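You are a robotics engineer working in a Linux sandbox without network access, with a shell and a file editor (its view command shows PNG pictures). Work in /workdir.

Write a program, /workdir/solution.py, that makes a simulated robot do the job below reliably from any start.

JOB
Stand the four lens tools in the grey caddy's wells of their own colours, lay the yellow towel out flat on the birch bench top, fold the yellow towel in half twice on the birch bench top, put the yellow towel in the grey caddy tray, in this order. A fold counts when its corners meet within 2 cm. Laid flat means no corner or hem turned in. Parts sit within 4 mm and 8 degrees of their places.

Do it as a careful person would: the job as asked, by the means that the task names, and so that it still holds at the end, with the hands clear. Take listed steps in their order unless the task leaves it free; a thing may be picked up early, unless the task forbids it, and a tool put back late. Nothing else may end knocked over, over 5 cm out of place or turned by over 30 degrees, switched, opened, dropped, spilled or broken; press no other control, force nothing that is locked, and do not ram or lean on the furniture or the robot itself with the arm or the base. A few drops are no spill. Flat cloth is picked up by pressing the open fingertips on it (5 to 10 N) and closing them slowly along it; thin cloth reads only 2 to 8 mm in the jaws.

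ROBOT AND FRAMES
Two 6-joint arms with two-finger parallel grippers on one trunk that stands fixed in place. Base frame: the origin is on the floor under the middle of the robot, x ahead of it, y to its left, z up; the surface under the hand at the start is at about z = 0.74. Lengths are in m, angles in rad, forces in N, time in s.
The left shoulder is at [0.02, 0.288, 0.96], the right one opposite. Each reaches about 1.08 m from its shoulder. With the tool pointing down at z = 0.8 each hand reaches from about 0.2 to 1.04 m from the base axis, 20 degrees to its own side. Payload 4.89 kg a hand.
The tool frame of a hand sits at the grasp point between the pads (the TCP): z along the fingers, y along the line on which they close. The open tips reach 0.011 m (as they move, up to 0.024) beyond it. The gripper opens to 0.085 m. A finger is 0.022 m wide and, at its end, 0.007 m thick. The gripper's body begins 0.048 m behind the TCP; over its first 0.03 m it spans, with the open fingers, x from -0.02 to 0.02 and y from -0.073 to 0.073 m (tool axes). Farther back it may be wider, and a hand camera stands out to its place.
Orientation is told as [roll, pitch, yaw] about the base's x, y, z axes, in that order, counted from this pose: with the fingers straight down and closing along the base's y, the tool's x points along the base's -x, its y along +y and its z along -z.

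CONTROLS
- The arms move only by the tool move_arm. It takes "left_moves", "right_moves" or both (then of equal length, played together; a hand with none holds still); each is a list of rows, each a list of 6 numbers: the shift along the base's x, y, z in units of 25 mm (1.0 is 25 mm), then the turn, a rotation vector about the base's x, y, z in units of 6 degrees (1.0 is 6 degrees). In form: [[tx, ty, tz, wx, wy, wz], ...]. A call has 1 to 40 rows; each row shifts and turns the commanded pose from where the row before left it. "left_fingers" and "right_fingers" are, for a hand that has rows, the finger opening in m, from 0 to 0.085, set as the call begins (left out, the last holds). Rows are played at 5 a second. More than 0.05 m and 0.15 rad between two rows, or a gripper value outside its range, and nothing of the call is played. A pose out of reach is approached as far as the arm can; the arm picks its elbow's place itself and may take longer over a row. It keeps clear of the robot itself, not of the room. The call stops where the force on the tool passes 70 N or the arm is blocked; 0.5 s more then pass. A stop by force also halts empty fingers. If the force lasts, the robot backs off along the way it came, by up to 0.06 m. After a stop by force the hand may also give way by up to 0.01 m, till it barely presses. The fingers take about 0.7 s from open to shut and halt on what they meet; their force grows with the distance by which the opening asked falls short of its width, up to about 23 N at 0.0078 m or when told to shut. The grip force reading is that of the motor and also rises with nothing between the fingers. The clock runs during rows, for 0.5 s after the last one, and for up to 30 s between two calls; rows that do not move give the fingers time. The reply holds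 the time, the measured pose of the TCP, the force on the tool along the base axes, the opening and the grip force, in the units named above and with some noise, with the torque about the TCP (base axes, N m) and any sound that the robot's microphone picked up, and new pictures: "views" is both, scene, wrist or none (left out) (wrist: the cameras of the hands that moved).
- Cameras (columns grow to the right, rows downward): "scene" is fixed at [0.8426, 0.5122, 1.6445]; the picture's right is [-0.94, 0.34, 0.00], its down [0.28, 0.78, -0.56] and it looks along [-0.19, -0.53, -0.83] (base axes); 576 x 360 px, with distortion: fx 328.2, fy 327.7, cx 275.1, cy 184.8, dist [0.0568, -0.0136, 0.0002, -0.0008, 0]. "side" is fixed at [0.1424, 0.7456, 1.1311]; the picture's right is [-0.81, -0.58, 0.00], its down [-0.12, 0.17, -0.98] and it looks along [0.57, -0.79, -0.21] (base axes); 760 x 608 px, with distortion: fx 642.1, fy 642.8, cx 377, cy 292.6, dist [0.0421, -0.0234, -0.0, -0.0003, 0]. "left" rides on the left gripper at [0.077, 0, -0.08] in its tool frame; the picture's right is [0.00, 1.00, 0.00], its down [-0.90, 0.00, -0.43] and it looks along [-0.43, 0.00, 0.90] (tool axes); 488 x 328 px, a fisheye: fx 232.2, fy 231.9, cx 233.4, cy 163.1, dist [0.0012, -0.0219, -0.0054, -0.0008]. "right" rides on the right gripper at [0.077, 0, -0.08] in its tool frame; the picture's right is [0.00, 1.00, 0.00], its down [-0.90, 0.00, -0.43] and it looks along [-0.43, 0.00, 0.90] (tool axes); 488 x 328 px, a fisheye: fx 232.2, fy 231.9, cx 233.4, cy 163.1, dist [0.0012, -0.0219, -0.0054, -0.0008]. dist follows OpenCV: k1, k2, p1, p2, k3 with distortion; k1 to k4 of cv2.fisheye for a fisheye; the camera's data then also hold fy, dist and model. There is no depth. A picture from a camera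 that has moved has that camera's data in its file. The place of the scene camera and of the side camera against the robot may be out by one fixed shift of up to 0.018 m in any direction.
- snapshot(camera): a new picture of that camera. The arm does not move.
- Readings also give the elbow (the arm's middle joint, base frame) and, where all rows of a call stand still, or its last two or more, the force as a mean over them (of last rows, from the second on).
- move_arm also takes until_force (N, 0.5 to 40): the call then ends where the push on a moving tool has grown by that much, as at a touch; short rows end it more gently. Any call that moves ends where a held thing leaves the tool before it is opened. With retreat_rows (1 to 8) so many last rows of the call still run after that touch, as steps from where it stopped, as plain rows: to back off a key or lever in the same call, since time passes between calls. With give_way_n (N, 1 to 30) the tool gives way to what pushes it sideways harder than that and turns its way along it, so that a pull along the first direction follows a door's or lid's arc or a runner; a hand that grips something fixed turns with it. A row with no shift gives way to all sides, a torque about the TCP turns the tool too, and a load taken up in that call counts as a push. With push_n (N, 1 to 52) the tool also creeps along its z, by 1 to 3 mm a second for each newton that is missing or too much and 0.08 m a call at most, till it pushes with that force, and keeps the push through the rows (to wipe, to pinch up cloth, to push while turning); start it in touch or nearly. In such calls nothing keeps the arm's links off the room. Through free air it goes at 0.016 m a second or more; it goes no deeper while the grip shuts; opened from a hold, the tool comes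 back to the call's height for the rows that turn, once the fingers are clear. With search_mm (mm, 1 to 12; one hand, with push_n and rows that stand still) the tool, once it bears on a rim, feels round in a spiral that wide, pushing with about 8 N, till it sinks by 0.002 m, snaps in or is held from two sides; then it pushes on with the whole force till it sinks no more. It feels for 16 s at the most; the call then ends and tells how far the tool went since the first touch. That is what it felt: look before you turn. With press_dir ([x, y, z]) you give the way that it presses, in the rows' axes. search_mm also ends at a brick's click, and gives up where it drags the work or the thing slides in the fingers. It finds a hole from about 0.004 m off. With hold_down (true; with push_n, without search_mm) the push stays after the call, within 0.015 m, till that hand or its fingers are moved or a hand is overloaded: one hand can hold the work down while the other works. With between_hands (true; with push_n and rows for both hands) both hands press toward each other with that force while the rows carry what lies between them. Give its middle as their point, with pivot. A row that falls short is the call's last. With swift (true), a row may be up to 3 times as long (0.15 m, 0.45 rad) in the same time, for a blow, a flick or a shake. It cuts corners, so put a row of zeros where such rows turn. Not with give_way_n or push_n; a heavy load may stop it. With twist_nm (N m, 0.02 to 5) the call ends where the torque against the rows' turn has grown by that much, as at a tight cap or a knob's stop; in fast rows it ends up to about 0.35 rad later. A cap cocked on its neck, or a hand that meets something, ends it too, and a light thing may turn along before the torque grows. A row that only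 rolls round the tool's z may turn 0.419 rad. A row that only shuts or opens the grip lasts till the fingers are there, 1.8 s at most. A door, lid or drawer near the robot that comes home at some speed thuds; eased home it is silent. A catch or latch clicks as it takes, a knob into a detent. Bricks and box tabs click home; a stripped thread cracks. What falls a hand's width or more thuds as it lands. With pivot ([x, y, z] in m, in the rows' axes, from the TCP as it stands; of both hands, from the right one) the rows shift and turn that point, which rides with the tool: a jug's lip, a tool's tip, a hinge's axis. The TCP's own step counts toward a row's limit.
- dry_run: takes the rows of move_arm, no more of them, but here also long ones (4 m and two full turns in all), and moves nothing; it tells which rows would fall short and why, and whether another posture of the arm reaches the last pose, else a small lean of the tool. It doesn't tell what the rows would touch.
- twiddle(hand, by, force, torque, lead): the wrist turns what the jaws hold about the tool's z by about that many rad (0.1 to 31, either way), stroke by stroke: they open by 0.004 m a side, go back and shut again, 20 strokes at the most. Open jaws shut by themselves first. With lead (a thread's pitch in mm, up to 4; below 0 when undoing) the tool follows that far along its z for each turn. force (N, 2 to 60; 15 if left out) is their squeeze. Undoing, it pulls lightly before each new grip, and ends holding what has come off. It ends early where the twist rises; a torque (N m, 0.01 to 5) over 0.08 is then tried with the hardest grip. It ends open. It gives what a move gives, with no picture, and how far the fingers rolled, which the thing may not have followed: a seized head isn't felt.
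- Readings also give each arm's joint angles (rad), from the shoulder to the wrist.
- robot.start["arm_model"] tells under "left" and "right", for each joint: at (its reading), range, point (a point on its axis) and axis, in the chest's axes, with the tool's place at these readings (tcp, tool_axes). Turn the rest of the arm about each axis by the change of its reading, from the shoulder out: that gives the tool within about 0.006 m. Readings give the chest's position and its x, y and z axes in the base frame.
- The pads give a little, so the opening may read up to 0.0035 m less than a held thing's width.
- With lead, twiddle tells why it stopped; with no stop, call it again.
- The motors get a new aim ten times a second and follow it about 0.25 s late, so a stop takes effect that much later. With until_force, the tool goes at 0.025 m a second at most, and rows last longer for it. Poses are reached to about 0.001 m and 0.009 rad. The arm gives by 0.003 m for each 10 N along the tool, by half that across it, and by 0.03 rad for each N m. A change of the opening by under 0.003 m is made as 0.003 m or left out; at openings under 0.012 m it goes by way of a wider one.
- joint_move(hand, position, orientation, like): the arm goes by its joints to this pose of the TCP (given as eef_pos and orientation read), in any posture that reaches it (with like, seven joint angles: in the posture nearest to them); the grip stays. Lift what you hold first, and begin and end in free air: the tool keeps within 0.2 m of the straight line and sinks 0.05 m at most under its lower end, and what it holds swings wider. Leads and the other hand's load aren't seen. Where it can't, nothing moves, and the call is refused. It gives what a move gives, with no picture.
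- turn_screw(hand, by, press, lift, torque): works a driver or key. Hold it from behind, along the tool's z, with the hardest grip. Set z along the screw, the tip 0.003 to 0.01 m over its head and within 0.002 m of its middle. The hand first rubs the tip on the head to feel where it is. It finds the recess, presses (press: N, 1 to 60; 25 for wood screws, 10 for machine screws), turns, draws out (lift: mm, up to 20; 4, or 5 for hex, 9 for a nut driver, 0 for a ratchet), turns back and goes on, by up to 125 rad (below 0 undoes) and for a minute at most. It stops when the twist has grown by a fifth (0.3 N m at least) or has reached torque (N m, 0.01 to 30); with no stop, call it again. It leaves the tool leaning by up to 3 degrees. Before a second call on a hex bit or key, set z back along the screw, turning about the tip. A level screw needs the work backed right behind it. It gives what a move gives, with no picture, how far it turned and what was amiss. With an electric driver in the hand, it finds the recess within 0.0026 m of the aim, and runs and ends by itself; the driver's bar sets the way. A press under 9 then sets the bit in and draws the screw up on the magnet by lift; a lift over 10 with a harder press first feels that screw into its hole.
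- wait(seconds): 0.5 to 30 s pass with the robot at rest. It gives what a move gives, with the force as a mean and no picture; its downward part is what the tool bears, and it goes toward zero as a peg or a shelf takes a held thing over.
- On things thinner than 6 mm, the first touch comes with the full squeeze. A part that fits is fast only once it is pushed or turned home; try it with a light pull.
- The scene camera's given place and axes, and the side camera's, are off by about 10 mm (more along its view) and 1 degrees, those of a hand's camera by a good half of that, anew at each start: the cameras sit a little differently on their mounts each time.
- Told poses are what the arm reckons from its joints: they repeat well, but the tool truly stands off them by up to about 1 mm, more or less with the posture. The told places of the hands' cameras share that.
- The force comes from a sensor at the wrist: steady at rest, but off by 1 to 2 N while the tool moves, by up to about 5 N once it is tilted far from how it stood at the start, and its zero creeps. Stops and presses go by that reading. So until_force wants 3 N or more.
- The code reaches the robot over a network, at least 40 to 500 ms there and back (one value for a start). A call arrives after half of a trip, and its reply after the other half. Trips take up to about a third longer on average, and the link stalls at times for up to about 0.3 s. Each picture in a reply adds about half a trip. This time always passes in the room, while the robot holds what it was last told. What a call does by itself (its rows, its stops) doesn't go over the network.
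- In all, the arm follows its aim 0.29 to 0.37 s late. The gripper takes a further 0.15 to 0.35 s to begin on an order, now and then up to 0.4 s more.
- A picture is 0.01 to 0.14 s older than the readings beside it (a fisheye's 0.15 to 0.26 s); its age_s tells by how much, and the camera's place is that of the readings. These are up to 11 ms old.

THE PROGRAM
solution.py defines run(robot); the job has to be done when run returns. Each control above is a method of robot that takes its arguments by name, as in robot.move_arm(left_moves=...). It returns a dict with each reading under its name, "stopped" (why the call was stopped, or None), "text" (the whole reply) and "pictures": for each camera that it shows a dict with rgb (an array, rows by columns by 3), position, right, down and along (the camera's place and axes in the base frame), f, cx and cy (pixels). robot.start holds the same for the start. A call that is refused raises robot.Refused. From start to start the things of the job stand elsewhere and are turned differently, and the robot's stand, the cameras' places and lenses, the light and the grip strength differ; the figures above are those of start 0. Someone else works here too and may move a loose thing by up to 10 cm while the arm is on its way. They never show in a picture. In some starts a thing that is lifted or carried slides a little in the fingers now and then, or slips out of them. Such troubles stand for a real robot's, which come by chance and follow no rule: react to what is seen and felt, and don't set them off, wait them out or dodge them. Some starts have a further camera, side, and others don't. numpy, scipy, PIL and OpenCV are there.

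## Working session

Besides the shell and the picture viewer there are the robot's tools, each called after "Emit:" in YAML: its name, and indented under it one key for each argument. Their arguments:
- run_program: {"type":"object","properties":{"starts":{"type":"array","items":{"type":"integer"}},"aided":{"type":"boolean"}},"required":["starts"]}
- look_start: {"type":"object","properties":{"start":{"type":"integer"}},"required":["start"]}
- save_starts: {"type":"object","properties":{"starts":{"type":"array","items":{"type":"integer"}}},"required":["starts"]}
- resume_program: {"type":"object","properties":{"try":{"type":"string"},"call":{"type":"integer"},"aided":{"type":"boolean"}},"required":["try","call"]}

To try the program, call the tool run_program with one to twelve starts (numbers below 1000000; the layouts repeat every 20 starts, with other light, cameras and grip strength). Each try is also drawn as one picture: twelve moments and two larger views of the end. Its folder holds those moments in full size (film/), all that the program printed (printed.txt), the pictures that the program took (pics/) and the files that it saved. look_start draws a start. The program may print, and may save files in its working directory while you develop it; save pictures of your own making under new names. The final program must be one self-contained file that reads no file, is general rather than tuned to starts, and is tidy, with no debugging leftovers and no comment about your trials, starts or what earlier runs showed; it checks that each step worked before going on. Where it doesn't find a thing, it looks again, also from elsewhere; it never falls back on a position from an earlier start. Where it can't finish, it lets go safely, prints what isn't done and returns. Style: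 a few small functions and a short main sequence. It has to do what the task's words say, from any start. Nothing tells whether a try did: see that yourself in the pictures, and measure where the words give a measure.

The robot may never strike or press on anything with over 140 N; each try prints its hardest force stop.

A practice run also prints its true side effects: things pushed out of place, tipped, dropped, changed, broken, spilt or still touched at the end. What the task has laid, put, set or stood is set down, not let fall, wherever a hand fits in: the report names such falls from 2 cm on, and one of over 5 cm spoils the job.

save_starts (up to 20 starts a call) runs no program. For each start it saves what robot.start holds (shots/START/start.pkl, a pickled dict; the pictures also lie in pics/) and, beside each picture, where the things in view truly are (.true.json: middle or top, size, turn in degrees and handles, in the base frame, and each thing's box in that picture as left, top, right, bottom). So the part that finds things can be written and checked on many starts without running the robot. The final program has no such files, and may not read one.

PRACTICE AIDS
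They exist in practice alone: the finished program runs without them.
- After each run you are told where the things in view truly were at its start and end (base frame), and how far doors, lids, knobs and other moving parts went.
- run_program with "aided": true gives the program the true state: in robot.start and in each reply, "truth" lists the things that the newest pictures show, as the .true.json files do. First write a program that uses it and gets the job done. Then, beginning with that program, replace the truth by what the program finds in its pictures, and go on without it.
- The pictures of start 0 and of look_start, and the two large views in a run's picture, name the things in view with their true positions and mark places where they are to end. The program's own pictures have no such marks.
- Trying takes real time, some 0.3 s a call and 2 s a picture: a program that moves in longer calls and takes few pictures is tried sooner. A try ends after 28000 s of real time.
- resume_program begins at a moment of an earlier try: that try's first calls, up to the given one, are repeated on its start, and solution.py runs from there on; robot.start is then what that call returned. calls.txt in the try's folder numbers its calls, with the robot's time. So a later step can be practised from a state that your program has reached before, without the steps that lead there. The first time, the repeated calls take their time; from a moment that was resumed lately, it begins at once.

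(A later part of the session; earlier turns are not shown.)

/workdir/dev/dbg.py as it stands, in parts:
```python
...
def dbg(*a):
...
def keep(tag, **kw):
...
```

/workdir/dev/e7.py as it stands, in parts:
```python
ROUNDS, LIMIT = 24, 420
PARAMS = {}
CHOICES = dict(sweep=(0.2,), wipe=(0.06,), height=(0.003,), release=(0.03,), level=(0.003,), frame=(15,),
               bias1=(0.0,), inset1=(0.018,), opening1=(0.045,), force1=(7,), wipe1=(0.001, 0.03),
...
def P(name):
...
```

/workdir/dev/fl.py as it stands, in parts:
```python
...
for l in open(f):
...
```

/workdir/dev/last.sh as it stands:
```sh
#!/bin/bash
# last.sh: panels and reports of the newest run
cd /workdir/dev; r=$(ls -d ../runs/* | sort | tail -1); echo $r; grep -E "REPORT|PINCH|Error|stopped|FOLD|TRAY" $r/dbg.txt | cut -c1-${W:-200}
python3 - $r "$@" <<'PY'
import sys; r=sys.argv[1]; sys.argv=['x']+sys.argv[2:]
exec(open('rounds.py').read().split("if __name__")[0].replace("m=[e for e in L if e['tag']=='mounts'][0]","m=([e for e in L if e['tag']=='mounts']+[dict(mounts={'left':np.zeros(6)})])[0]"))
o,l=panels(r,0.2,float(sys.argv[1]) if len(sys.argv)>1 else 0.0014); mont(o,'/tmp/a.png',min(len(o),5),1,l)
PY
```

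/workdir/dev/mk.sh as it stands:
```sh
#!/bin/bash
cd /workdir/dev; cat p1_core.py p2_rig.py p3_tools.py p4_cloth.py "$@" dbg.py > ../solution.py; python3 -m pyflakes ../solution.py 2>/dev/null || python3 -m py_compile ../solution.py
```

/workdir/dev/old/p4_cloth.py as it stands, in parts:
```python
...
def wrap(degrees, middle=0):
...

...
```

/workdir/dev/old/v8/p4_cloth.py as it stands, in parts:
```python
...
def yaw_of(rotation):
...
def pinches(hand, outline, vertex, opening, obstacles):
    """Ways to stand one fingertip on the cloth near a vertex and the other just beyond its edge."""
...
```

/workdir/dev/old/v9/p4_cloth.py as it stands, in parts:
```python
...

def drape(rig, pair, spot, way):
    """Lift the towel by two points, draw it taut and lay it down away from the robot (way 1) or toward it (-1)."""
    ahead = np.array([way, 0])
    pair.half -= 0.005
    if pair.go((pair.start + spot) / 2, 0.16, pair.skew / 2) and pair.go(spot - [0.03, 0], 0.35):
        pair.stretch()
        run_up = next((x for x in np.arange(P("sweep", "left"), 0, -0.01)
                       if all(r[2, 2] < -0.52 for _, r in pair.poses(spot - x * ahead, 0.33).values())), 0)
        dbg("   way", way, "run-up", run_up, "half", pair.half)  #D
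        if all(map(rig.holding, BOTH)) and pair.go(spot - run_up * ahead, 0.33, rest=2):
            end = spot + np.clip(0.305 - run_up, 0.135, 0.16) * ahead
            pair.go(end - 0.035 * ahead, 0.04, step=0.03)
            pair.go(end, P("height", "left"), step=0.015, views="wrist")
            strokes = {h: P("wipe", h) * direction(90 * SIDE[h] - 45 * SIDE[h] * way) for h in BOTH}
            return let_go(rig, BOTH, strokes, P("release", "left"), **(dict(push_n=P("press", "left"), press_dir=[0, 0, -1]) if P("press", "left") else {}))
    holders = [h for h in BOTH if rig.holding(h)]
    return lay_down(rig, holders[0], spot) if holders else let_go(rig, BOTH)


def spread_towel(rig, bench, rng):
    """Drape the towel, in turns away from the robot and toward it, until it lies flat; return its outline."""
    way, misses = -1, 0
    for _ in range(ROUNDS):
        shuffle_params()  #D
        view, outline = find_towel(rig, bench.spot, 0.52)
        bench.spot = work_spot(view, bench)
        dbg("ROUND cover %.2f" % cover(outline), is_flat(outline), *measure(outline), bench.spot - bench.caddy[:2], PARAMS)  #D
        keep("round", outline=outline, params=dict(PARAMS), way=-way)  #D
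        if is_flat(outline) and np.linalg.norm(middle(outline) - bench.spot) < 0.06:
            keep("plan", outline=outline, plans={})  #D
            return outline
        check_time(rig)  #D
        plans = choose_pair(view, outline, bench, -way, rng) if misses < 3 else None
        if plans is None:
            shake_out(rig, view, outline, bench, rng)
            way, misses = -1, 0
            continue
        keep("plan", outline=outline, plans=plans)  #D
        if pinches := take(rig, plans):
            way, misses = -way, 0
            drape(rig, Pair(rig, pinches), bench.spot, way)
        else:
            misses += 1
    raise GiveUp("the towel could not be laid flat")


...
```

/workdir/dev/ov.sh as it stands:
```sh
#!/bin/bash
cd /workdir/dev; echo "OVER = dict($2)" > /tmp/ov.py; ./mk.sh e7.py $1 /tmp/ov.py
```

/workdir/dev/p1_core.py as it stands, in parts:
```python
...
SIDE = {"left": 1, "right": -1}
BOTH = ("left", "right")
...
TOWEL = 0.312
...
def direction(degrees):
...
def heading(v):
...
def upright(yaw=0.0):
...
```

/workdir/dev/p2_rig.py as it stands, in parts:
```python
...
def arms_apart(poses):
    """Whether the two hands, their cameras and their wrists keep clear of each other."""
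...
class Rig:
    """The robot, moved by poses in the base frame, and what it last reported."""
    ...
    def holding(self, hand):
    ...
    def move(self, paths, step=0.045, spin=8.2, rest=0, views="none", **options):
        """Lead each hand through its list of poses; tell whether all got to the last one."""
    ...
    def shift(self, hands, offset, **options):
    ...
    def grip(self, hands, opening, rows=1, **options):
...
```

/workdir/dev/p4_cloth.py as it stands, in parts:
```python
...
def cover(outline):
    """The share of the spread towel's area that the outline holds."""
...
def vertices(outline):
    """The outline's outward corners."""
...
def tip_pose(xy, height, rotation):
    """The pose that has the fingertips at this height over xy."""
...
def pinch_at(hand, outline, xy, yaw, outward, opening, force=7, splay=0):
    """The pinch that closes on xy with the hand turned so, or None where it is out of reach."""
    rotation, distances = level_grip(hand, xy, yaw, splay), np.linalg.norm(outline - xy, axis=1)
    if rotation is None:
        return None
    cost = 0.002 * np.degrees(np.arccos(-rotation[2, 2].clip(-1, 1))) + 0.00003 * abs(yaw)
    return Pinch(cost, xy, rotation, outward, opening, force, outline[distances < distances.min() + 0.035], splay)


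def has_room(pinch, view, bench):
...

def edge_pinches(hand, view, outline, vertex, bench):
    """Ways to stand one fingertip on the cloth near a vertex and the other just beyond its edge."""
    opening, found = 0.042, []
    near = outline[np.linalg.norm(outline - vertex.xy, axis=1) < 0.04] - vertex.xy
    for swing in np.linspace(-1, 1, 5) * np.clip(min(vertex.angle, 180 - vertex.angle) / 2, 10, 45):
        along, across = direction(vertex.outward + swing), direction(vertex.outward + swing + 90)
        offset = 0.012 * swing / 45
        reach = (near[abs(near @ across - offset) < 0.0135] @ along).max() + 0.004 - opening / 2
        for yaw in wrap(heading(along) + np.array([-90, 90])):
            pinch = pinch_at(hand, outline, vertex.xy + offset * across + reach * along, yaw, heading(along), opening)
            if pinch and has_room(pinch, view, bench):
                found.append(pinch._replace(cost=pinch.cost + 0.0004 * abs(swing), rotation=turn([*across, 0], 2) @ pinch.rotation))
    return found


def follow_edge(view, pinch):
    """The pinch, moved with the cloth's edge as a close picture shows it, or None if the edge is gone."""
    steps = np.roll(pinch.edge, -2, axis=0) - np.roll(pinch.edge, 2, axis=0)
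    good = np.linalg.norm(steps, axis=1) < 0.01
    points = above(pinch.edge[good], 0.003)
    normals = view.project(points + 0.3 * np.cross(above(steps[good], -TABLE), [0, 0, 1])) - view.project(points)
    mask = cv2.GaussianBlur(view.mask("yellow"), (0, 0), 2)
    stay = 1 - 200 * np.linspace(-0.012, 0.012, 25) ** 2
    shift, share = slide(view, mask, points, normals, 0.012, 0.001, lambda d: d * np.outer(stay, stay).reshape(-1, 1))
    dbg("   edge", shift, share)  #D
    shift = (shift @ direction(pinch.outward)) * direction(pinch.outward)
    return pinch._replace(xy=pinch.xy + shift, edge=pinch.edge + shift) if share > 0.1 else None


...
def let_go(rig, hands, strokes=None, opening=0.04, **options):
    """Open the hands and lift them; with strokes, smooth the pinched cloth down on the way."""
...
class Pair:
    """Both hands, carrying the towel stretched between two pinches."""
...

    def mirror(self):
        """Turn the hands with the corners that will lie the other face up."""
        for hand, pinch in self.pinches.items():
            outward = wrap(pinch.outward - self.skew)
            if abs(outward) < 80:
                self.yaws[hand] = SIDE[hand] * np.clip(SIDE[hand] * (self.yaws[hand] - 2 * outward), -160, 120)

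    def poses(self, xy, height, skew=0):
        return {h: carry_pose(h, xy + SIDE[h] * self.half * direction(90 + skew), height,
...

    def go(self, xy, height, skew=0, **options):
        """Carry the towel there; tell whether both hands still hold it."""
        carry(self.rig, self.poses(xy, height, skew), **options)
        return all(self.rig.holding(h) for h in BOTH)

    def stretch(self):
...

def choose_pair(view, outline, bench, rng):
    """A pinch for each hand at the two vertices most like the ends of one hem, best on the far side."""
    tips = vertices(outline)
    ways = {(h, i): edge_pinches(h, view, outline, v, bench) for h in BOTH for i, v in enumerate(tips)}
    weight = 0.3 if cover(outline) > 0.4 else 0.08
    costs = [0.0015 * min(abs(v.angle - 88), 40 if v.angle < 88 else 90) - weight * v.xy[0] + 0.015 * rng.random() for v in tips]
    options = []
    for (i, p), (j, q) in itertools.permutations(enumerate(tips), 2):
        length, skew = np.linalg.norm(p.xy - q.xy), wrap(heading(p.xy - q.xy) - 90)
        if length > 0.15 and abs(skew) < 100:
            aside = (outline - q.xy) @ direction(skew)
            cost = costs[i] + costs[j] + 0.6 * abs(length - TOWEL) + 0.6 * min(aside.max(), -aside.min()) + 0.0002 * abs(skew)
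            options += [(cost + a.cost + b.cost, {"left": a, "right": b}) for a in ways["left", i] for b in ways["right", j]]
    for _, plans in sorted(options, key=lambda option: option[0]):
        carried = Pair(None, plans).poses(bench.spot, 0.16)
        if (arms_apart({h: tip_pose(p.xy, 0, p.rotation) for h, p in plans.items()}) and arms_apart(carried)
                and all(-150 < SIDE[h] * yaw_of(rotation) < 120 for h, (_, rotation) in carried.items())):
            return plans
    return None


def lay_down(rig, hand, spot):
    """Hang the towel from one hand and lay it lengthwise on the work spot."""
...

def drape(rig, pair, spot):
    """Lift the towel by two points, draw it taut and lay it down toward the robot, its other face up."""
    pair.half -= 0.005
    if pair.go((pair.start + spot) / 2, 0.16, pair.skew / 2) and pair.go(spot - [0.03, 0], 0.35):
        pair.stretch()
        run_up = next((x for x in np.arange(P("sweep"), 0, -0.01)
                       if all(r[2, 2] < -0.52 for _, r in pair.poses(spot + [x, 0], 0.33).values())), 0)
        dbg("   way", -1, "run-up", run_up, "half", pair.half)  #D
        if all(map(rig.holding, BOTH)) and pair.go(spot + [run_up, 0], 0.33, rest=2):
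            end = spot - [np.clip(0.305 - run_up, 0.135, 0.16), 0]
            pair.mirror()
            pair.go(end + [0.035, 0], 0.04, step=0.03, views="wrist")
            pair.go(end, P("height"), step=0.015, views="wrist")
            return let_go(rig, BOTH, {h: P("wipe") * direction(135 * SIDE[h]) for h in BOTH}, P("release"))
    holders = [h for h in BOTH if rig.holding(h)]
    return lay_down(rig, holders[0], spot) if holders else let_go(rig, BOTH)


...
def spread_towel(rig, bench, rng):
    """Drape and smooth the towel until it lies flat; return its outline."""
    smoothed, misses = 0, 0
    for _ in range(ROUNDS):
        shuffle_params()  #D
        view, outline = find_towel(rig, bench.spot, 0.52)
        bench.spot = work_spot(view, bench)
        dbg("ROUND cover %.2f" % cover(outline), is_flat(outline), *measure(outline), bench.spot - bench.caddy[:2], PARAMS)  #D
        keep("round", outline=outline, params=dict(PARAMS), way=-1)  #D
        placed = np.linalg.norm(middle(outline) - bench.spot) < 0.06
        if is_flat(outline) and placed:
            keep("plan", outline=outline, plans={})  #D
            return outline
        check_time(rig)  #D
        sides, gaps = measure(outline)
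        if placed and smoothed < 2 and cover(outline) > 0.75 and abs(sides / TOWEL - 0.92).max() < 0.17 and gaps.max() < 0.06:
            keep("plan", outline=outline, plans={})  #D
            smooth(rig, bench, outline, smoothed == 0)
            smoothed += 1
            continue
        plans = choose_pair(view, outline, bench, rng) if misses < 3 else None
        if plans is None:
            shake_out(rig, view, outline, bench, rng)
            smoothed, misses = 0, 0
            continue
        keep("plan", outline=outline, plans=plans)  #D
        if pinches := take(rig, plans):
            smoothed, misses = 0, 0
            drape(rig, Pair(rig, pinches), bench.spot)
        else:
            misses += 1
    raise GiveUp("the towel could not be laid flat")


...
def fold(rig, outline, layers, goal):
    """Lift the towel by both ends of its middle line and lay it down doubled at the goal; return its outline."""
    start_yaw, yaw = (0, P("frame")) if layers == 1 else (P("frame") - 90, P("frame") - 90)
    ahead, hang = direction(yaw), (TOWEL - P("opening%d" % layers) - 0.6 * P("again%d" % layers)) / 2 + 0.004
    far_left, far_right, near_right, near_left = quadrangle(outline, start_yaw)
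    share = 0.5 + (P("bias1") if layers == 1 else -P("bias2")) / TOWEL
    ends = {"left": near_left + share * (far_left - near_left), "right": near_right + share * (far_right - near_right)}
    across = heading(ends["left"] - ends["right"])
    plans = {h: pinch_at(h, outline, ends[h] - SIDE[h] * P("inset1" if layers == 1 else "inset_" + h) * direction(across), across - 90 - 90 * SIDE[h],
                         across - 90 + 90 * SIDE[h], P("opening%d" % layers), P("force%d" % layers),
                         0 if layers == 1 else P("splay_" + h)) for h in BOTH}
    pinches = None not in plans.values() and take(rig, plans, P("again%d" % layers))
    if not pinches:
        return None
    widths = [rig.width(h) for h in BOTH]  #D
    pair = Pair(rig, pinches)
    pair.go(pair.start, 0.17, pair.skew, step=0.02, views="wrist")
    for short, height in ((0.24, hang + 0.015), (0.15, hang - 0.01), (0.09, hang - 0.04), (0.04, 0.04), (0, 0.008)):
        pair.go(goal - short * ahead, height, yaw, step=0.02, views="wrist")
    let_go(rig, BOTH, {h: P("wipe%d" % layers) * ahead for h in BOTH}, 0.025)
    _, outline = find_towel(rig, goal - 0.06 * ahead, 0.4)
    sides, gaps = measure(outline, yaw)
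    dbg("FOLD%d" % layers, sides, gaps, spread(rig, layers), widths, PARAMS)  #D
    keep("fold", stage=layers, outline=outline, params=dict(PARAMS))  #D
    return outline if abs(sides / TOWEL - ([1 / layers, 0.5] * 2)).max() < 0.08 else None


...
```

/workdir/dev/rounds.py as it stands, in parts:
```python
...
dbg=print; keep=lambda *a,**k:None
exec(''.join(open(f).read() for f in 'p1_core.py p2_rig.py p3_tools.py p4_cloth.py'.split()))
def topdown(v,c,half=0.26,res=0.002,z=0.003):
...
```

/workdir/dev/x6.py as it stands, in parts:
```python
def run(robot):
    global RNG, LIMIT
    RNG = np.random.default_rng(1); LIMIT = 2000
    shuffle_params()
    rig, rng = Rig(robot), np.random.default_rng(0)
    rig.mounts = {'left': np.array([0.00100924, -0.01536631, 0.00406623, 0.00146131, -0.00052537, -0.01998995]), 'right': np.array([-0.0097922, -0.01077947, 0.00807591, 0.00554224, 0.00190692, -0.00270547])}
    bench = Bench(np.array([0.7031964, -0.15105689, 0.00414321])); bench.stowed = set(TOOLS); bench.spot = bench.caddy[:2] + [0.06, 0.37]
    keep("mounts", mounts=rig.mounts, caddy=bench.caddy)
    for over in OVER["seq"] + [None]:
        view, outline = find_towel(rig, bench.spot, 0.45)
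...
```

View /tmp/a.png

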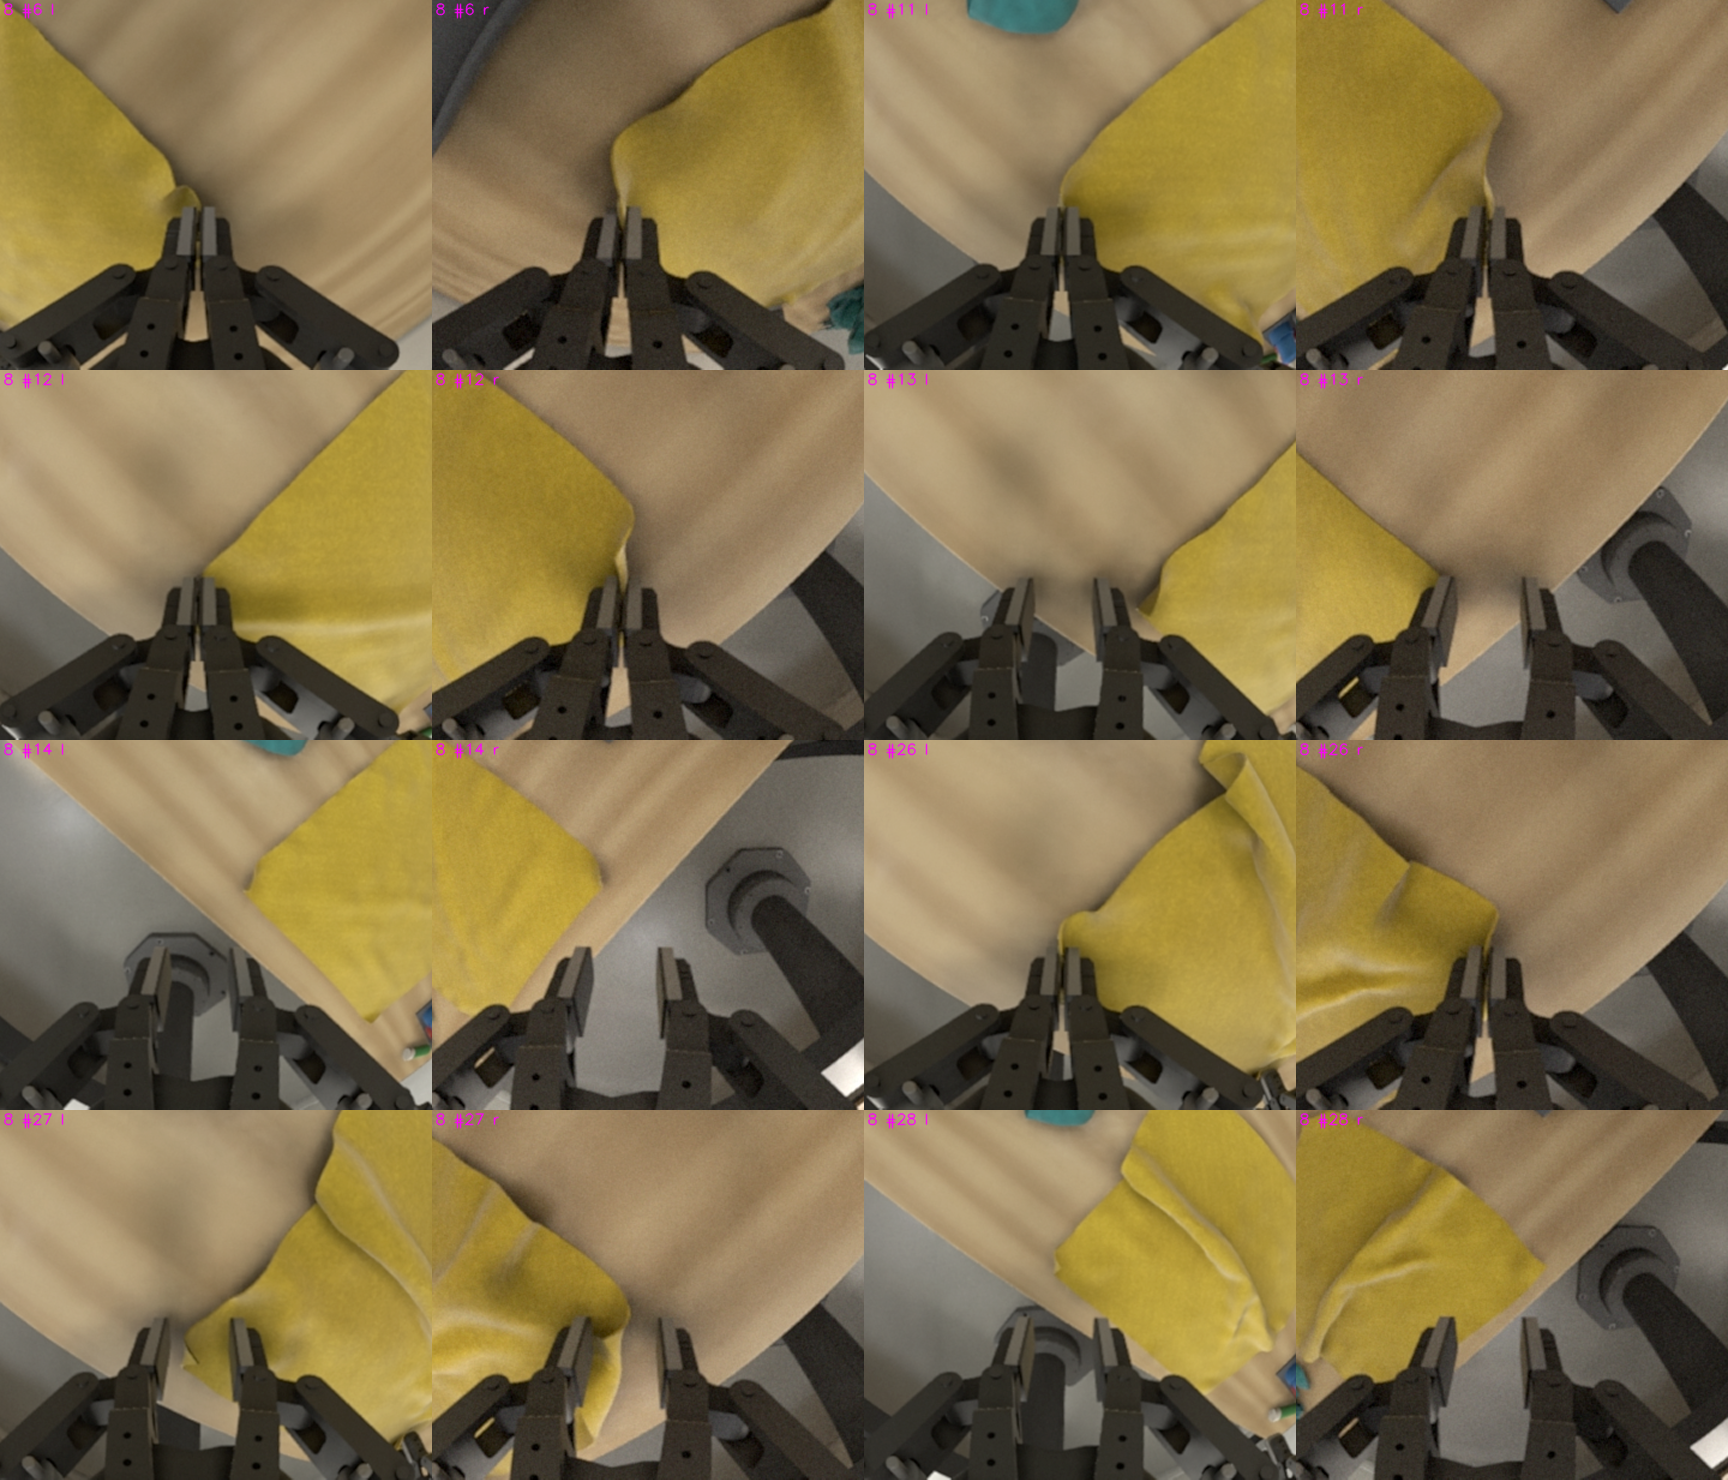

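```bash
cd /workdir/dev; cat cstat.py; cat old/v9/e6.py | head -8; python3 cstat.py 019 2>&1 | tail -70
```

```text
from rounds import *
ims=[];labs=[];rows=[]
for run in sorted(glob.glob('../runs/%s_start*'%sys.argv[1])):
    L=pickle.load(open(run+'/log.pkl','rb')); m=[e for e in L if e['tag']=='mounts'][0]
    for e in L:
        if e['tag']=='pic' and 'left' in e['st']['pictures']: last=e
        if e['tag']=='round':
            t=towel(last['st']); o=e['outline']
            if cover(o)<0.94: continue
            q=quadrangle(o); tc=np.array(t['own_corners']); tc=tc[[np.linalg.norm(tc[:,:2]-c,axis=1).argmin() for c in q]]
            sd,g=measure(o); v=View(last['st']['pictures']['left'],m['mounts']['left'])
            rows.append('%s #%d held %s '%(run[-2:],last['n'],'near' if e['way']>0 else 'far ')+' | '.join('g%2d d%2d z%2d'%(1000*g[i],1000*np.linalg.norm(tc[i,:2]-q[i]),1000*(tc[i,2]-0.74)) for i in range(4)))
print('\n'.join(rows))


ROUNDS, LIMIT = 14, 420
PARAMS = {}
CHOICES = dict(gap=(0.004, -0.012), sweep=(0.18, 0.23), height=(0.004,), wipe=(0.005, 0.02, 0.04), release=(0.04,), press=(0, 0, 3),
               bias1=(0.005,), wipe1=(0.001, 0.03), inset2=(0.065, 0.078), bias2=(0.005,), opening2=(0.065, 0.082), force2=(7, 10),
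               sweep2=(0.08,), wipe2=(0.04,), opening3=(0.045, 0.06), gap3=(0.005,), lift3=(0.06,), wipe3=(0.015,))
def P(name, hand):
32 #214 held far  g 8 d 4 z 1 | g 4 d 9 z14 | g28 d39 z 1 | g10 d22 z 1
33 #142 held near g 3 d 5 z 1 | g 3 d 4 z 1 | g15 d11 z 1 | g14 d17 z 1
33 #157 held far  g18 d32 z 1 | g 9 d 3 z 1 | g10 d 7 z 7 | g 8 d12 z 1
33 #178 held far  g20 d37 z 1 | g 7 d 4 z 1 | g13 d13 z 7 | g16 d20 z 1
34 #127 held near g11 d10 z 1 | g 7 d 4 z 1 | g19 d16 z 2 | g 9 d 8 z 1
34 #148 held far  g18 d19 z 1 | g 1 d 3 z 9 | g14 d13 z 8 | g 7 d 6 z 1
35 #145 held far  g11 d 9 z 1 | g 1 d 9 z21 | g 8 d 4 z 1 | g 6 d 3 z 6
35 #166 held far  g11 d 9 z 1 | g 1 d 7 z17 | g22 d28 z 1 | g 9 d 7 z 7
35 #187 held far  g13 d10 z 1 | g 0 d 4 z16 | g22 d26 z 1 | g 8 d 5 z 6
35 #208 held far  g14 d11 z 1 | g 1 d 5 z15 | g22 d31 z 1 | g11 d 7 z 4
36 #148 held near g 3 d11 z11 | g 8 d 6 z 2 | g11 d 9 z12 | g12 d18 z21
37 #173 held far  g11 d15 z16 | g 8 d13 z17 | g28 d37 z 1 | g 9 d10 z13
38 #118 held far  g 2 d 3 z 7 | g11 d 8 z12 | g 3 d 0 z 1 | g 8 d 9 z 1
38 #139 held near g 4 d 2 z 5 | g12 d 9 z12 | g 8 d 3 z 1 | g 8 d10 z 1
38 #154 held far  g 6 d10 z 3 | g10 d 8 z 7 | g 5 d 2 z 4 | g 6 d 8 z 2
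39 #104 held far  g 1 d 5 z12 | g17 d34 z 1 | g 1 d 1 z 4 | g 7 d 4 z 1
39 #131 held near g 2 d 4 z11 | g20 d35 z 1 | g13 d10 z 2 | g34 d29 z 1
39 #182 held far  g 3 d 5 z15 | g21 d30 z 1 | g 4 d11 z 1 | g12 d13 z15
39 #203 held near g 5 d 6 z15 | g22 d36 z 1 | g 4 d14 z 1 | g25 d24 z 5
40 #101 held far  g15 d20 z 1 | g 1 d 3 z 9 | g14 d11 z 7 | g 1 d 5 z 1
40 #128 held near g17 d17 z 1 | g 2 d 1 z 2 | g21 d18 z 1 | g37 d55 z 1
40 #149 held far  g13 d24 z 1 | g13 d11 z 1 | g14 d13 z 8 | g 4 d 1 z 1
40 #170 held far  g16 d26 z 1 | g10 d10 z 1 | g16 d13 z 1 | g10 d 5 z 1
41 #88 held near g18 d27 z 1 | g 3 d 4 z 3 | g19 d35 z 1 | g 6 d 2 z 4
41 #145 held near g 6 d 6 z 1 | g18 d31 z17 | g 7 d 8 z13 | g 4 d 2 z21
41 #160 held far  g 7 d 7 z 1 | g19 d38 z11 | g 8 d 8 z10 | g 5 d 3 z19
41 #181 held near g 6 d 4 z 1 | g19 d36 z12 | g 6 d 5 z 1 | g 5 d 2 z20
42 #116 held near g 0 d 1 z 1 | g 8 d 4 z 1 | g19 d31 z 1 | g 1 d 4 z13
43 #90 held near g10 d13 z10 | g 2 d 4 z 4 | g18 d20 z 1 | g 0 d 2 z11
43 #132 held near g 8 d10 z10 | g 1 d 5 z 2 | g20 d20 z 1 | g 4 d 9 z15
43 #147 held far  g15 d14 z 3 | g 6 d 3 z 3 | g12 d 9 z 1 | g 3 d 7 z 9
```

```bash
cd /workdir/dev; sed -n '145,152p' ../runs/026_start8/calls.txt | cut -c1-150; cat > x7.py <<'E'
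def run(robot):
    rig = Rig(robot)
    rig.mounts = {'left': np.array([0.00100924, -0.01536631, 0.00406623, 0.00146131, -0.00052537, -0.01998995]), 'right': np.array([-0.0097922, -0.01077947, 0.00807591, 0.00554224, 0.00190692, -0.00270547])}
    keep("mounts", mounts=rig.mounts, caddy=None)
    at = {"left": np.array([0.612, 0.354]), "right": np.array([0.607, 0.069])}
    yaw = {h: -135 * SIDE[h] for h in BOTH}
    out = {h: direction(135 * SIDE[h]) for h in BOTH}
    for force, rows in ((8, 3), (8, 40), (30, 10)):
        rig.move({h: [tip_pose(at[h] - 0.03 * out[h], 0.05, upright(yaw[h]))] for h in BOTH}, fingers=0.0)
        rig.move({h: [tip_pose(at[h] - 0.03 * out[h], 0.004, upright(yaw[h])), tip_pose(at[h] + 0.004 * out[h], 0.004, upright(yaw[h]))] for h in BOTH}, step=0.012, views="wrist")
        rig.grip(BOTH, None, rows=4, push_n=force, press_dir=[0, 0, -1])
        rig.grip(BOTH, None, rows=rows, push_n=force, press_dir=[0, 0, -1], views="wrist")
        rig.shift(BOTH, [0, 0, 0.08], rest=5, views="wrist")
    for i in range(2):
        robot.wait(seconds=15)
        rig.grip(BOTH, None, views="wrist")
E
./mk.sh e7.py x7.py
```

```text
145 391.5 s move_arm
146 395.1 s move_arm
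147 397.0 s move_arm
148 399.1 s move_arm
149 400.7 s move_arm
150 405.5 s move_arm
151 409.7 s move_arm
152 412.5 s move_arm
```

Emit:
resume_program:
  try: "026_start8"
  call: 149
  aided: true

```text
start 8: the program ran to its end; ended at 471 s after 19 calls; force stops 0; side effects: none; picture: runs/027_start8/film.png
truly, at the start (base frame, m): blue spray bottle middle [0.616, -0.183, 0.787], turned 16.0 degrees; red blower middle [0.58, 0.147, 0.796], turned 15.0 degrees; green swab tube middle [0.636, -0.287, 0.78], turned -158.0 degrees; orange brush middle [0.598, -0.082, 0.781], turned -56.0 degrees; yellow towel middle [0.769, 0.212, 0.759], its own corners [[0.795, 0.225, 0.745], [0.88, 0.221, 0.757], [0.708, 0.121, 0.741], [0.648, 0.191, 0.741]], 26% lying open; birch bench top top [0.902, 0.35, 0.74], turned -90.0 degrees; grey caddy tray top [0.845, -0.15, 0.744], turned -90.0 degrees; grey caddy middle [0.817, -0.15, 0.753], turned -90.0 degrees; teal t-shirt middle [0.792, 0.563, 0.784], its own corners (two of the hem, then the upper outer ends) [[0.698, 0.555, 0.743], [0.802, 0.581, 0.742], [0.711, 0.434, 0.752], [0.723, 0.622, 0.741]], the middle of its top edge [0.902, 0.531, 0.745], 12% lying open
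truly, at the end (base frame, m): blue spray bottle middle [0.704, -0.067, 0.791], turned 16.0 degrees; red blower middle [0.705, -0.127, 0.8], turned -30.0 degrees; green swab tube middle [0.642, -0.171, 0.753], turned -147.0 degrees; orange brush middle [0.704, -0.237, 0.785], turned -63.0 degrees; yellow towel middle [0.757, 0.207, 0.742], its own corners [[0.605, 0.365, 0.752], [0.915, 0.361, 0.743], [0.858, 0.063, 0.741], [0.605, 0.066, 0.757]], 96% lying open; birch bench top top [0.902, 0.35, 0.74], turned -90.0 degrees; grey caddy tray top [0.845, -0.15, 0.744], turned -90.0 degrees; teal t-shirt middle [0.792, 0.563, 0.784], its own corners (two of the hem, then the upper outer ends) [[0.698, 0.555, 0.743], [0.802, 0.581, 0.742], [0.711, 0.434, 0.752], [0.723, 0.622, 0.741]], the middle of its top edge [0.902, 0.531, 0.745], 12% lying open; grey caddy middle [0.817, -0.15, 0.753], turned -90.0 degrees
```

```bash
cd /workdir/dev; python3 fl.py $(ls -d ../runs/* | tail -1 | sed 's/.*runs.//;s/_.*//')
```

```text
#1 L 633,332,50 w0/28 R 628,91,50 w0/28 
#2 L 610,357,5 w0/29 R 604,66,4 w0/28   | 604,370,5 915,361,3 858,63,1 599,58,4
#3 L 610,357,1 w0/28 R 605,66,1 w0/27 
#4 L 610,357,1 w0/28 R 605,66,1 w0/28   | 604,370,0 915,361,3 858,63,1 599,58,0
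#5 L 610,357,78 w0/28 R 604,66,78 w0/27   | 605,365,13 915,361,3 858,63,1 605,67,17
#6 L 633,333,50 w0/28 R 628,90,50 w0/28 
#7 L 609,357,4 w0/28 R 604,66,4 w0/27   | 604,369,4 915,361,3 858,63,1 598,57,4
#8 L 610,357,1 w0/28 R 604,66,1 w0/27 
#9 L 610,357,2 w0/29 R 604,66,1 w0/27   | 604,369,0 915,361,3 858,63,1 598,58,0
#10 L 609,357,78 w0/29 R 604,66,77 w0/28   | 605,365,12 915,361,3 858,63,1 605,66,17
#11 L 633,333,50 w0/28 R 628,91,50 w0/28 
#12 L 610,357,4 w0/28 R 605,65,4 w0/28   | 604,369,4 915,361,3 858,63,1 598,57,4
#13 L 610,357,1 w0/28 R 605,66,1 w0/27 
#14 L 610,357,1 w0/27 R 605,66,1 w0/27   | 604,369,0 915,361,3 858,63,1 599,57,0
#15 L 610,356,68 w0/28 R 604,66,67 w0/28   | 605,365,12 915,361,3 858,63,1 605,66,17
#16 
#17 L 610,356,69 w0/28 R 604,66,67 w0/28 
#18 
#19 L 610,356,69 w0/28 R 604,66,67 w0/27 
```

```bash
cd /workdir/dev; python3 - <<'E'
import re
s=open('p4_cloth.py').read()
def sub(name,new,end=None):
    global s
    a=s.index(name); b=s.index("\n\n\n",a)
    s=s[:a]+new.rstrip("\n")+s[b:]
sub("def edge_pinches",'''def hem_pinches(hand, view, outline, vertex, bench):
    """Ways to pinch beside a vertex, closing along one of its two edges so that its tip stays uncreased."""
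    found = []
    for sense, flip in itertools.product((1, -1), (90, -90)):
        outward = vertex.outward + sense * min(vertex.angle, 110) / 2
        xy = vertex.xy - P("along") * direction(outward) - sense * P("inset") * direction(outward - 90)
        pinch = pinch_at(hand, outline, xy, wrap(outward + flip), outward, P("opening"))
        if pinch and has_room(pinch, view, bench):
            found.append(pinch)
    return found
''')
s=s.replace("edge_pinches","hem_pinches")
s=s.replace("    shift = (shift @ direction(pinch.outward)) * direction(pinch.outward)\n","")
s=s.replace("outline[distances < distances.min() + 0.035]","outline[distances < 0.06]")
s=s.replace('''    def mirror(self):
        """Turn the hands with the corners that will lie the other face up."""
        for hand, pinch in self.pinches.items():
            outward = wrap(pinch.outward - self.skew)
            if abs(outward) < 80:
                self.yaws[hand] = SIDE[hand] * np.clip(SIDE[hand] * (self.yaws[hand] - 2 * outward), -160, 120)

''','')
sub("def choose_pair",'''def choose_pair(view, outline, bench, way, rng):
    """A pinch for each hand at the two vertices most like the ends of one hem, best on the far (1) or near (-1) side."""
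    tips = vertices(outline)
    ways = {(h, i): hem_pinches(h, view, outline, v, bench) for h in BOTH for i, v in enumerate(tips)}
    weight = 0.3 * way if cover(outline) > 0.4 else 0
    costs = [0.0015 * min(abs(v.angle - 88), 40 if v.angle < 88 else 90) - weight * v.xy[0] + 0.015 * rng.random() for v in tips]
    options = []
    for (i, p), (j, q) in itertools.permutations(enumerate(tips), 2):
        length, skew = np.linalg.norm(p.xy - q.xy), wrap(heading(p.xy - q.xy) - 90)
        if length > 0.15 and abs(skew) < 100:
            aside = (outline - q.xy) @ direction(skew)
            cost = costs[i] + costs[j] + 0.6 * abs(length - TOWEL) + 0.6 * min(aside.max(), -aside.min()) + 0.0002 * abs(skew)
            options += [(cost + sum(c.cost + 0.001 * abs(wrap(c.outward - skew - 90 * side)) for c, side in ((a, 1), (b, -1))), {"left": a, "right": b})
                        for a in ways["left", i] for b in ways["right", j]]
    for _, plans in sorted(options, key=lambda option: option[0]):
        carried = Pair(None, plans).poses(bench.spot, 0.16)
        if (arms_apart({h: tip_pose(p.xy, 0, p.rotation) for h, p in plans.items()}) and arms_apart(carried)
                and all(-150 < SIDE[h] * yaw_of(rotation) < 120 for h, (_, rotation) in carried.items())):
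            return plans
    return None
''')
sub("def drape",'''def drape(rig, pair, spot, way):
    """Lift the towel by two points, draw it taut and lay it down toward the robot (way -1) or away from it (1)."""
    ahead = np.array([way, 0])
    pair.half -= 0.005
    if pair.go((pair.start + spot) / 2, 0.16, pair.skew / 2) and pair.go(spot - [0.03, 0], 0.35):
        pair.stretch()
        run_up = next((x for x in np.arange(0.23, 0, -0.01)
                       if all(r[2, 2] < -0.52 for _, r in pair.poses(spot - x * ahead, 0.33).values())), 0)
        dbg("   way", way, "run-up", run_up, "half", pair.half)  #D
        if (all(map(rig.holding, BOTH)) and pair.go(spot - run_up * ahead, 0.33, rest=2)
                and pair.go(spot - run_up * ahead, P("low") if way > 0 else 0.27, views="both")):
            end = spot + (0.135 if way > 0 else 0.16) * ahead
            pair.go(end - 0.05 * ahead, 0.03, step=0.025, views="both")
            pair.go(end, P("height"), step=0.015, views="wrist")
            return let_go(rig, BOTH, {h: [0, P("wipe") * SIDE[h]] for h in BOTH}, P("release"))
    holders = [h for h in BOTH if rig.holding(h)]
    return lay_down(rig, holders[0], spot) if holders else let_go(rig, BOTH)
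''')
s=s.replace('''    def go(self, xy''','''    def way(self, outline):
        """The way to lay the towel down that keeps the same face up."""
        return 1 if (self.start - outline.mean(axis=0)) @ direction(self.skew) > 0 else -1

    def go(self, xy''')
s=s.replace("smoothed, misses = 0, 0\n    for _ in range(ROUNDS)","smoothed, misses, way = 0, 0, 1\n    for _ in range(ROUNDS)")
s=s.replace("choose_pair(view, outline, bench, rng) if","choose_pair(view, outline, bench, -way, rng) if")
s=s.replace('''            drape(rig, Pair(rig, pinches), bench.spot)''','''            pair = Pair(rig, pinches)
            way = pair.way(outline) if cover(outline) > 0.4 else -1
            drape(rig, pair, bench.spot, way)''')
open('p4_cloth.py','w').write(s)
s=open('e7.py').read()
s=s.replace("wipe=(0.06,), height=(0.003,), release=(0.03,),","wipe=(0.02,), height=(0.004,), release=(0.06,), along=(0.028,), inset=(0.012,), opening=(0.045,), low=(0.15,),")
open('e7.py','w').write(s)
s=open('x6.py').read()
s=s.replace("choose_pair(view, outline, bench, rng)","choose_pair(view, outline, bench, (over or {}).get('way', 1), rng)").replace("drape(rig, Pair(rig, pinches), bench.spot)","drape(rig, Pair(rig, pinches), bench.spot, Pair(rig, pinches).way(outline))").replace("[0.06, 0.37]","[0.05, 0.37]")
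open('x6.py','w').write(s)
E
./ov.sh x6.py "seq=[dict(way=1),dict(way=-1,along=0.04),dict(way=1,along=0.052)]"
```

```text
(no output)
```

Emit:
resume_program:
  try: "021_start8"
  call: 135
  aided: true

```text
start 8: the program ran to its end; ended at 498 s after 51 calls; force stops 0; side effects: none; picture: runs/028_start8/film.png
truly, at the start (base frame, m): blue spray bottle middle [0.616, -0.183, 0.787], turned 16.0 degrees; red blower middle [0.58, 0.147, 0.796], turned 15.0 degrees; green swab tube middle [0.636, -0.287, 0.78], turned -158.0 degrees; orange brush middle [0.598, -0.082, 0.781], turned -56.0 degrees; yellow towel middle [0.769, 0.212, 0.759], its own corners [[0.795, 0.225, 0.745], [0.88, 0.221, 0.757], [0.708, 0.121, 0.741], [0.648, 0.191, 0.741]], 26% lying open; birch bench top top [0.902, 0.35, 0.74], turned -90.0 degrees; grey caddy tray top [0.845, -0.15, 0.744], turned -90.0 degrees; grey caddy middle [0.817, -0.15, 0.753], turned -90.0 degrees; teal t-shirt middle [0.792, 0.563, 0.784], its own corners (two of the hem, then the upper outer ends) [[0.698, 0.555, 0.743], [0.802, 0.581, 0.742], [0.711, 0.434, 0.752], [0.723, 0.622, 0.741]], the middle of its top edge [0.902, 0.531, 0.745], 12% lying open
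truly, at the end (base frame, m): blue spray bottle middle [0.704, -0.067, 0.791], turned 16.0 degrees; red blower middle [0.705, -0.127, 0.8], turned -30.0 degrees; green swab tube middle [0.642, -0.171, 0.753], turned -147.0 degrees; orange brush middle [0.704, -0.237, 0.785], turned -63.0 degrees; yellow towel middle [0.743, 0.219, 0.742], its own corners [[0.888, 0.307, 0.742], [0.594, 0.38, 0.741], [0.588, 0.063, 0.743], [0.884, 0.088, 0.741]], 93% lying open; birch bench top top [0.902, 0.35, 0.74], turned -90.0 degrees; grey caddy tray top [0.845, -0.15, 0.744], turned -90.0 degrees; grey caddy middle [0.817, -0.15, 0.753], turned -90.0 degrees
```

```bash
cd /workdir/dev; W=120 ./last.sh; python3 fl.py $(ls -d ../runs/* | tail -1 | sed 's/.*runs.//;s/_.*//') | cut -c1-170
```

```text
../runs/028_start8
REPORT cover 0.99 True [0.3048, 0.3065, 0.316, 0.3155] [0.0035, 0.0066, 0.0043, 0.0018]
PINCH 0 left o0.045 w0.0019/34 right o0.045 w0.0019/35
#9 t=393.4 r=92 20 L [0.7235, 0.334, 1.1136] [0, 0, 6] F[-0.5, -1.7, -0.3] w0.0019/35 R [0.7184, 0.1048, 1.1166] [2, -12
REPORT cover 0.98 False [0.3021, 0.3114, 0.318, 0.3035] [0.0041, 0.0127, 0.0054, 0.0056]
#21 t=426.6 r=216 2 L [0.6082, 0.3549, 0.7741] [0, 0, -7] F[-0.3, 0.2, -0.5] w0.0000/28 R [0.6003, 0.0986, 0.7739] [0, 0
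PINCH 0 left o0.045 w0.0000/28 right o0.045 w0.0024/14
PINCH 1 left o0.059 w0.0027/35
#29 t=441.5 r=278 20 L [0.7233, 0.3327, 1.1145] [0, 0, -6] F[-0.7, -4.0, -0.4] w0.0027/35 R [0.7188, 0.1041, 1.116] [-1,
REPORT cover 0.91 False [0.2699, 0.314, 0.3026, 0.3117] [0.0094, 0.0087, 0.0025, 0.0085]
PINCH 0 left o0.045 w0.0027/15 right o0.045 w0.0059/5
#44 t=479.9 r=416 23 L [0.7238, 0.3175, 1.1131] [0, 0, 23] F[-0.5, -2.4, -0.1] w0.0019/13 R [0.7174, 0.1201, 1.1156] [2,
REPORT cover 0.95 False [0.2723, 0.3167, 0.3275, 0.3086] [0.0061, 0.0116, 0.0072, 0.0143]

#1 L 790,219,334 w853/0 R 604,-250,256 w853/0   | 965,329,1 652,346,1 632,34,3 942,40,1
#2 L 955,300,50 w451/0 R 923,72,52 w451/0 
#3 L 954,298,7 w451/0 R 924,70,8 w451/0 
#4 L 954,298,-1 w456/0 R 924,70,2 w451/0 
#5 L 954,297,2 w51/5 R 924,72,2 w24/35 
#6 L 954,298,9 w19/34 R 924,72,10 w19/35   | 970,298,1 661,351,1 641,38,3 950,55,1
#7 L 852,311,160 w19/34 R 838,90,163 w19/35 
#8 L 723,330,349 w19/35 R 719,109,352 w19/34 
#9 L 724,334,350 w19/35 R 718,105,353 w19/34  stopped in row 3 (left hand): the force on the tool changed by as much as was asked; the   | 740,336,342 717,368,80 681,67,8
#10 L 523,331,329 w19/35 R 524,106,330 w19/35 
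#11 L 523,331,150 w19/35 R 522,108,150 w19/35   | 540,332,143 507,363,-121 463,72,-110 527,109,128
#12 L 838,330,30 w19/35 R 834,108,32 w19/35   | 854,332,23 547,378,-6 547,61,2 847,107,11
#13 L 888,330,4 w19/35 R 878,109,7 w19/35   | 908,333,1 599,387,1 591,68,3 887,107,1
#14 L 888,350,4 w605/0 R 878,89,6 w599/0   | 908,366,2 598,386,1 590,68,4 889,90,1
#15 L 888,351,135 w605/0 R 878,88,136 w599/0 
#16 L 790,219,335 w853/0 R 603,-250,256 w848/0 
#17 L 609,357,50 w451/0 R 603,100,50 w448/0 
#18 L 608,355,6 w451/0 R 600,98,5 w448/0 
#19 L 608,355,0 w451/0 R 600,98,-1 w451/0 
#20 L 608,355,1 w0/28 R 600,100,2 w24/14 
#21 L 608,355,10 w0/28 R 600,99,10 w24/14  stopped in row 2 (left hand): the held thing left the tool; the commanded pose is now the  | 900,374,1 591,366,1 589,84,2 888,8
#22 L 608,348,50 w589/0 
#23 L 603,338,6 w589/0 
#24 L 603,338,-1 w589/0 
#25 L 603,334,2 w27/35 
#26 L 603,335,10 w27/35   | 888,383,1 596,346,1 588,87,3 888,87,1
#27 L 678,333,160 w27/35 R 677,103,160 w27/14 
#28 L 723,333,351 w27/35 R 719,104,351 w27/14 
#29 L 723,333,351 w27/35 R 719,104,352 w27/14  stopped in row 2 (right hand): the force on the tool changed by as much as was asked; the  | 721,363,99 718,344,341 714,98,
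#30 L 918,332,332 w27/35 R 905,107,329 w24/14 
#31 L 921,330,272 w27/35 R 906,108,272 w24/14   | 924,357,21 918,342,261 926,96,263 925,69,37
#32 L 643,330,30 w27/35 R 643,108,30 w24/14   | 927,340,1 637,342,20 632,101,14 928,84,1
#33 L 593,330,3 w27/35 R 593,108,5 w24/14   | 873,360,1 588,344,1 583,91,3 892,78,1
#34 L 594,350,3 w599/0 R 593,88,4 w605/0   | 873,360,1 578,366,1 587,67,3 892,78,1
#35 L 593,350,136 w599/0 R 592,87,135 w605/0 
#36 L 790,219,334 w848/0 R 603,-250,256 w853/0 
#37 L 872,327,50 w448/0 R 877,125,53 w451/0 
#38 L 872,328,6 w448/0 R 874,124,9 w451/0   | 876,359,1 578,366,1 587,67,3 892,78,1
#39 L 872,328,0 w451/1 R 874,124,2 w456/1 
#40 L 873,326,2 w32/16 R 873,126,4 w65/6 
#41 L 872,326,10 w27/15 R 874,126,11 w59/5   | 887,333,1 580,369,1 595,54,3 897,97,1
#42 L 812,320,160 w24/14 R 812,125,162 w19/34 
#43 L 724,317,349 w24/14 R 718,122,352 w19/35 
#44 L 724,318,349 w19/13 R 717,120,352 w19/35  stopped in row 3 (left hand): the force on the tool changed by as much as was asked; the   | 758,327,355 729,333,48 699,49,
#45 L 523,315,331 w19/12 R 525,122,331 w19/35 
#46 L 523,314,150 w19/12 R 523,123,150 w19/34   | 557,324,155 506,340,-151 484,53,-115 524,142,122
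#47 L 838,314,29 w19/13 R 833,125,33 w19/35   | 850,317,2 543,377,-3 544,61,-1 842,121,1
#48 L 888,314,4 w19/13 R 877,126,9 w19/35   | 886,298,1 594,380,1 590,63,3 884,108,1
#49 L 888,334,5 w597/0 R 876,106,6 w605/0   | 888,307,2 594,380,1 588,63,3 884,88,1
#50 L 888,334,135 w597/0 R 877,105,136 w605/0 
#51 L 790,219,335 w853/0 R 603,-250,256 w853/0 
```

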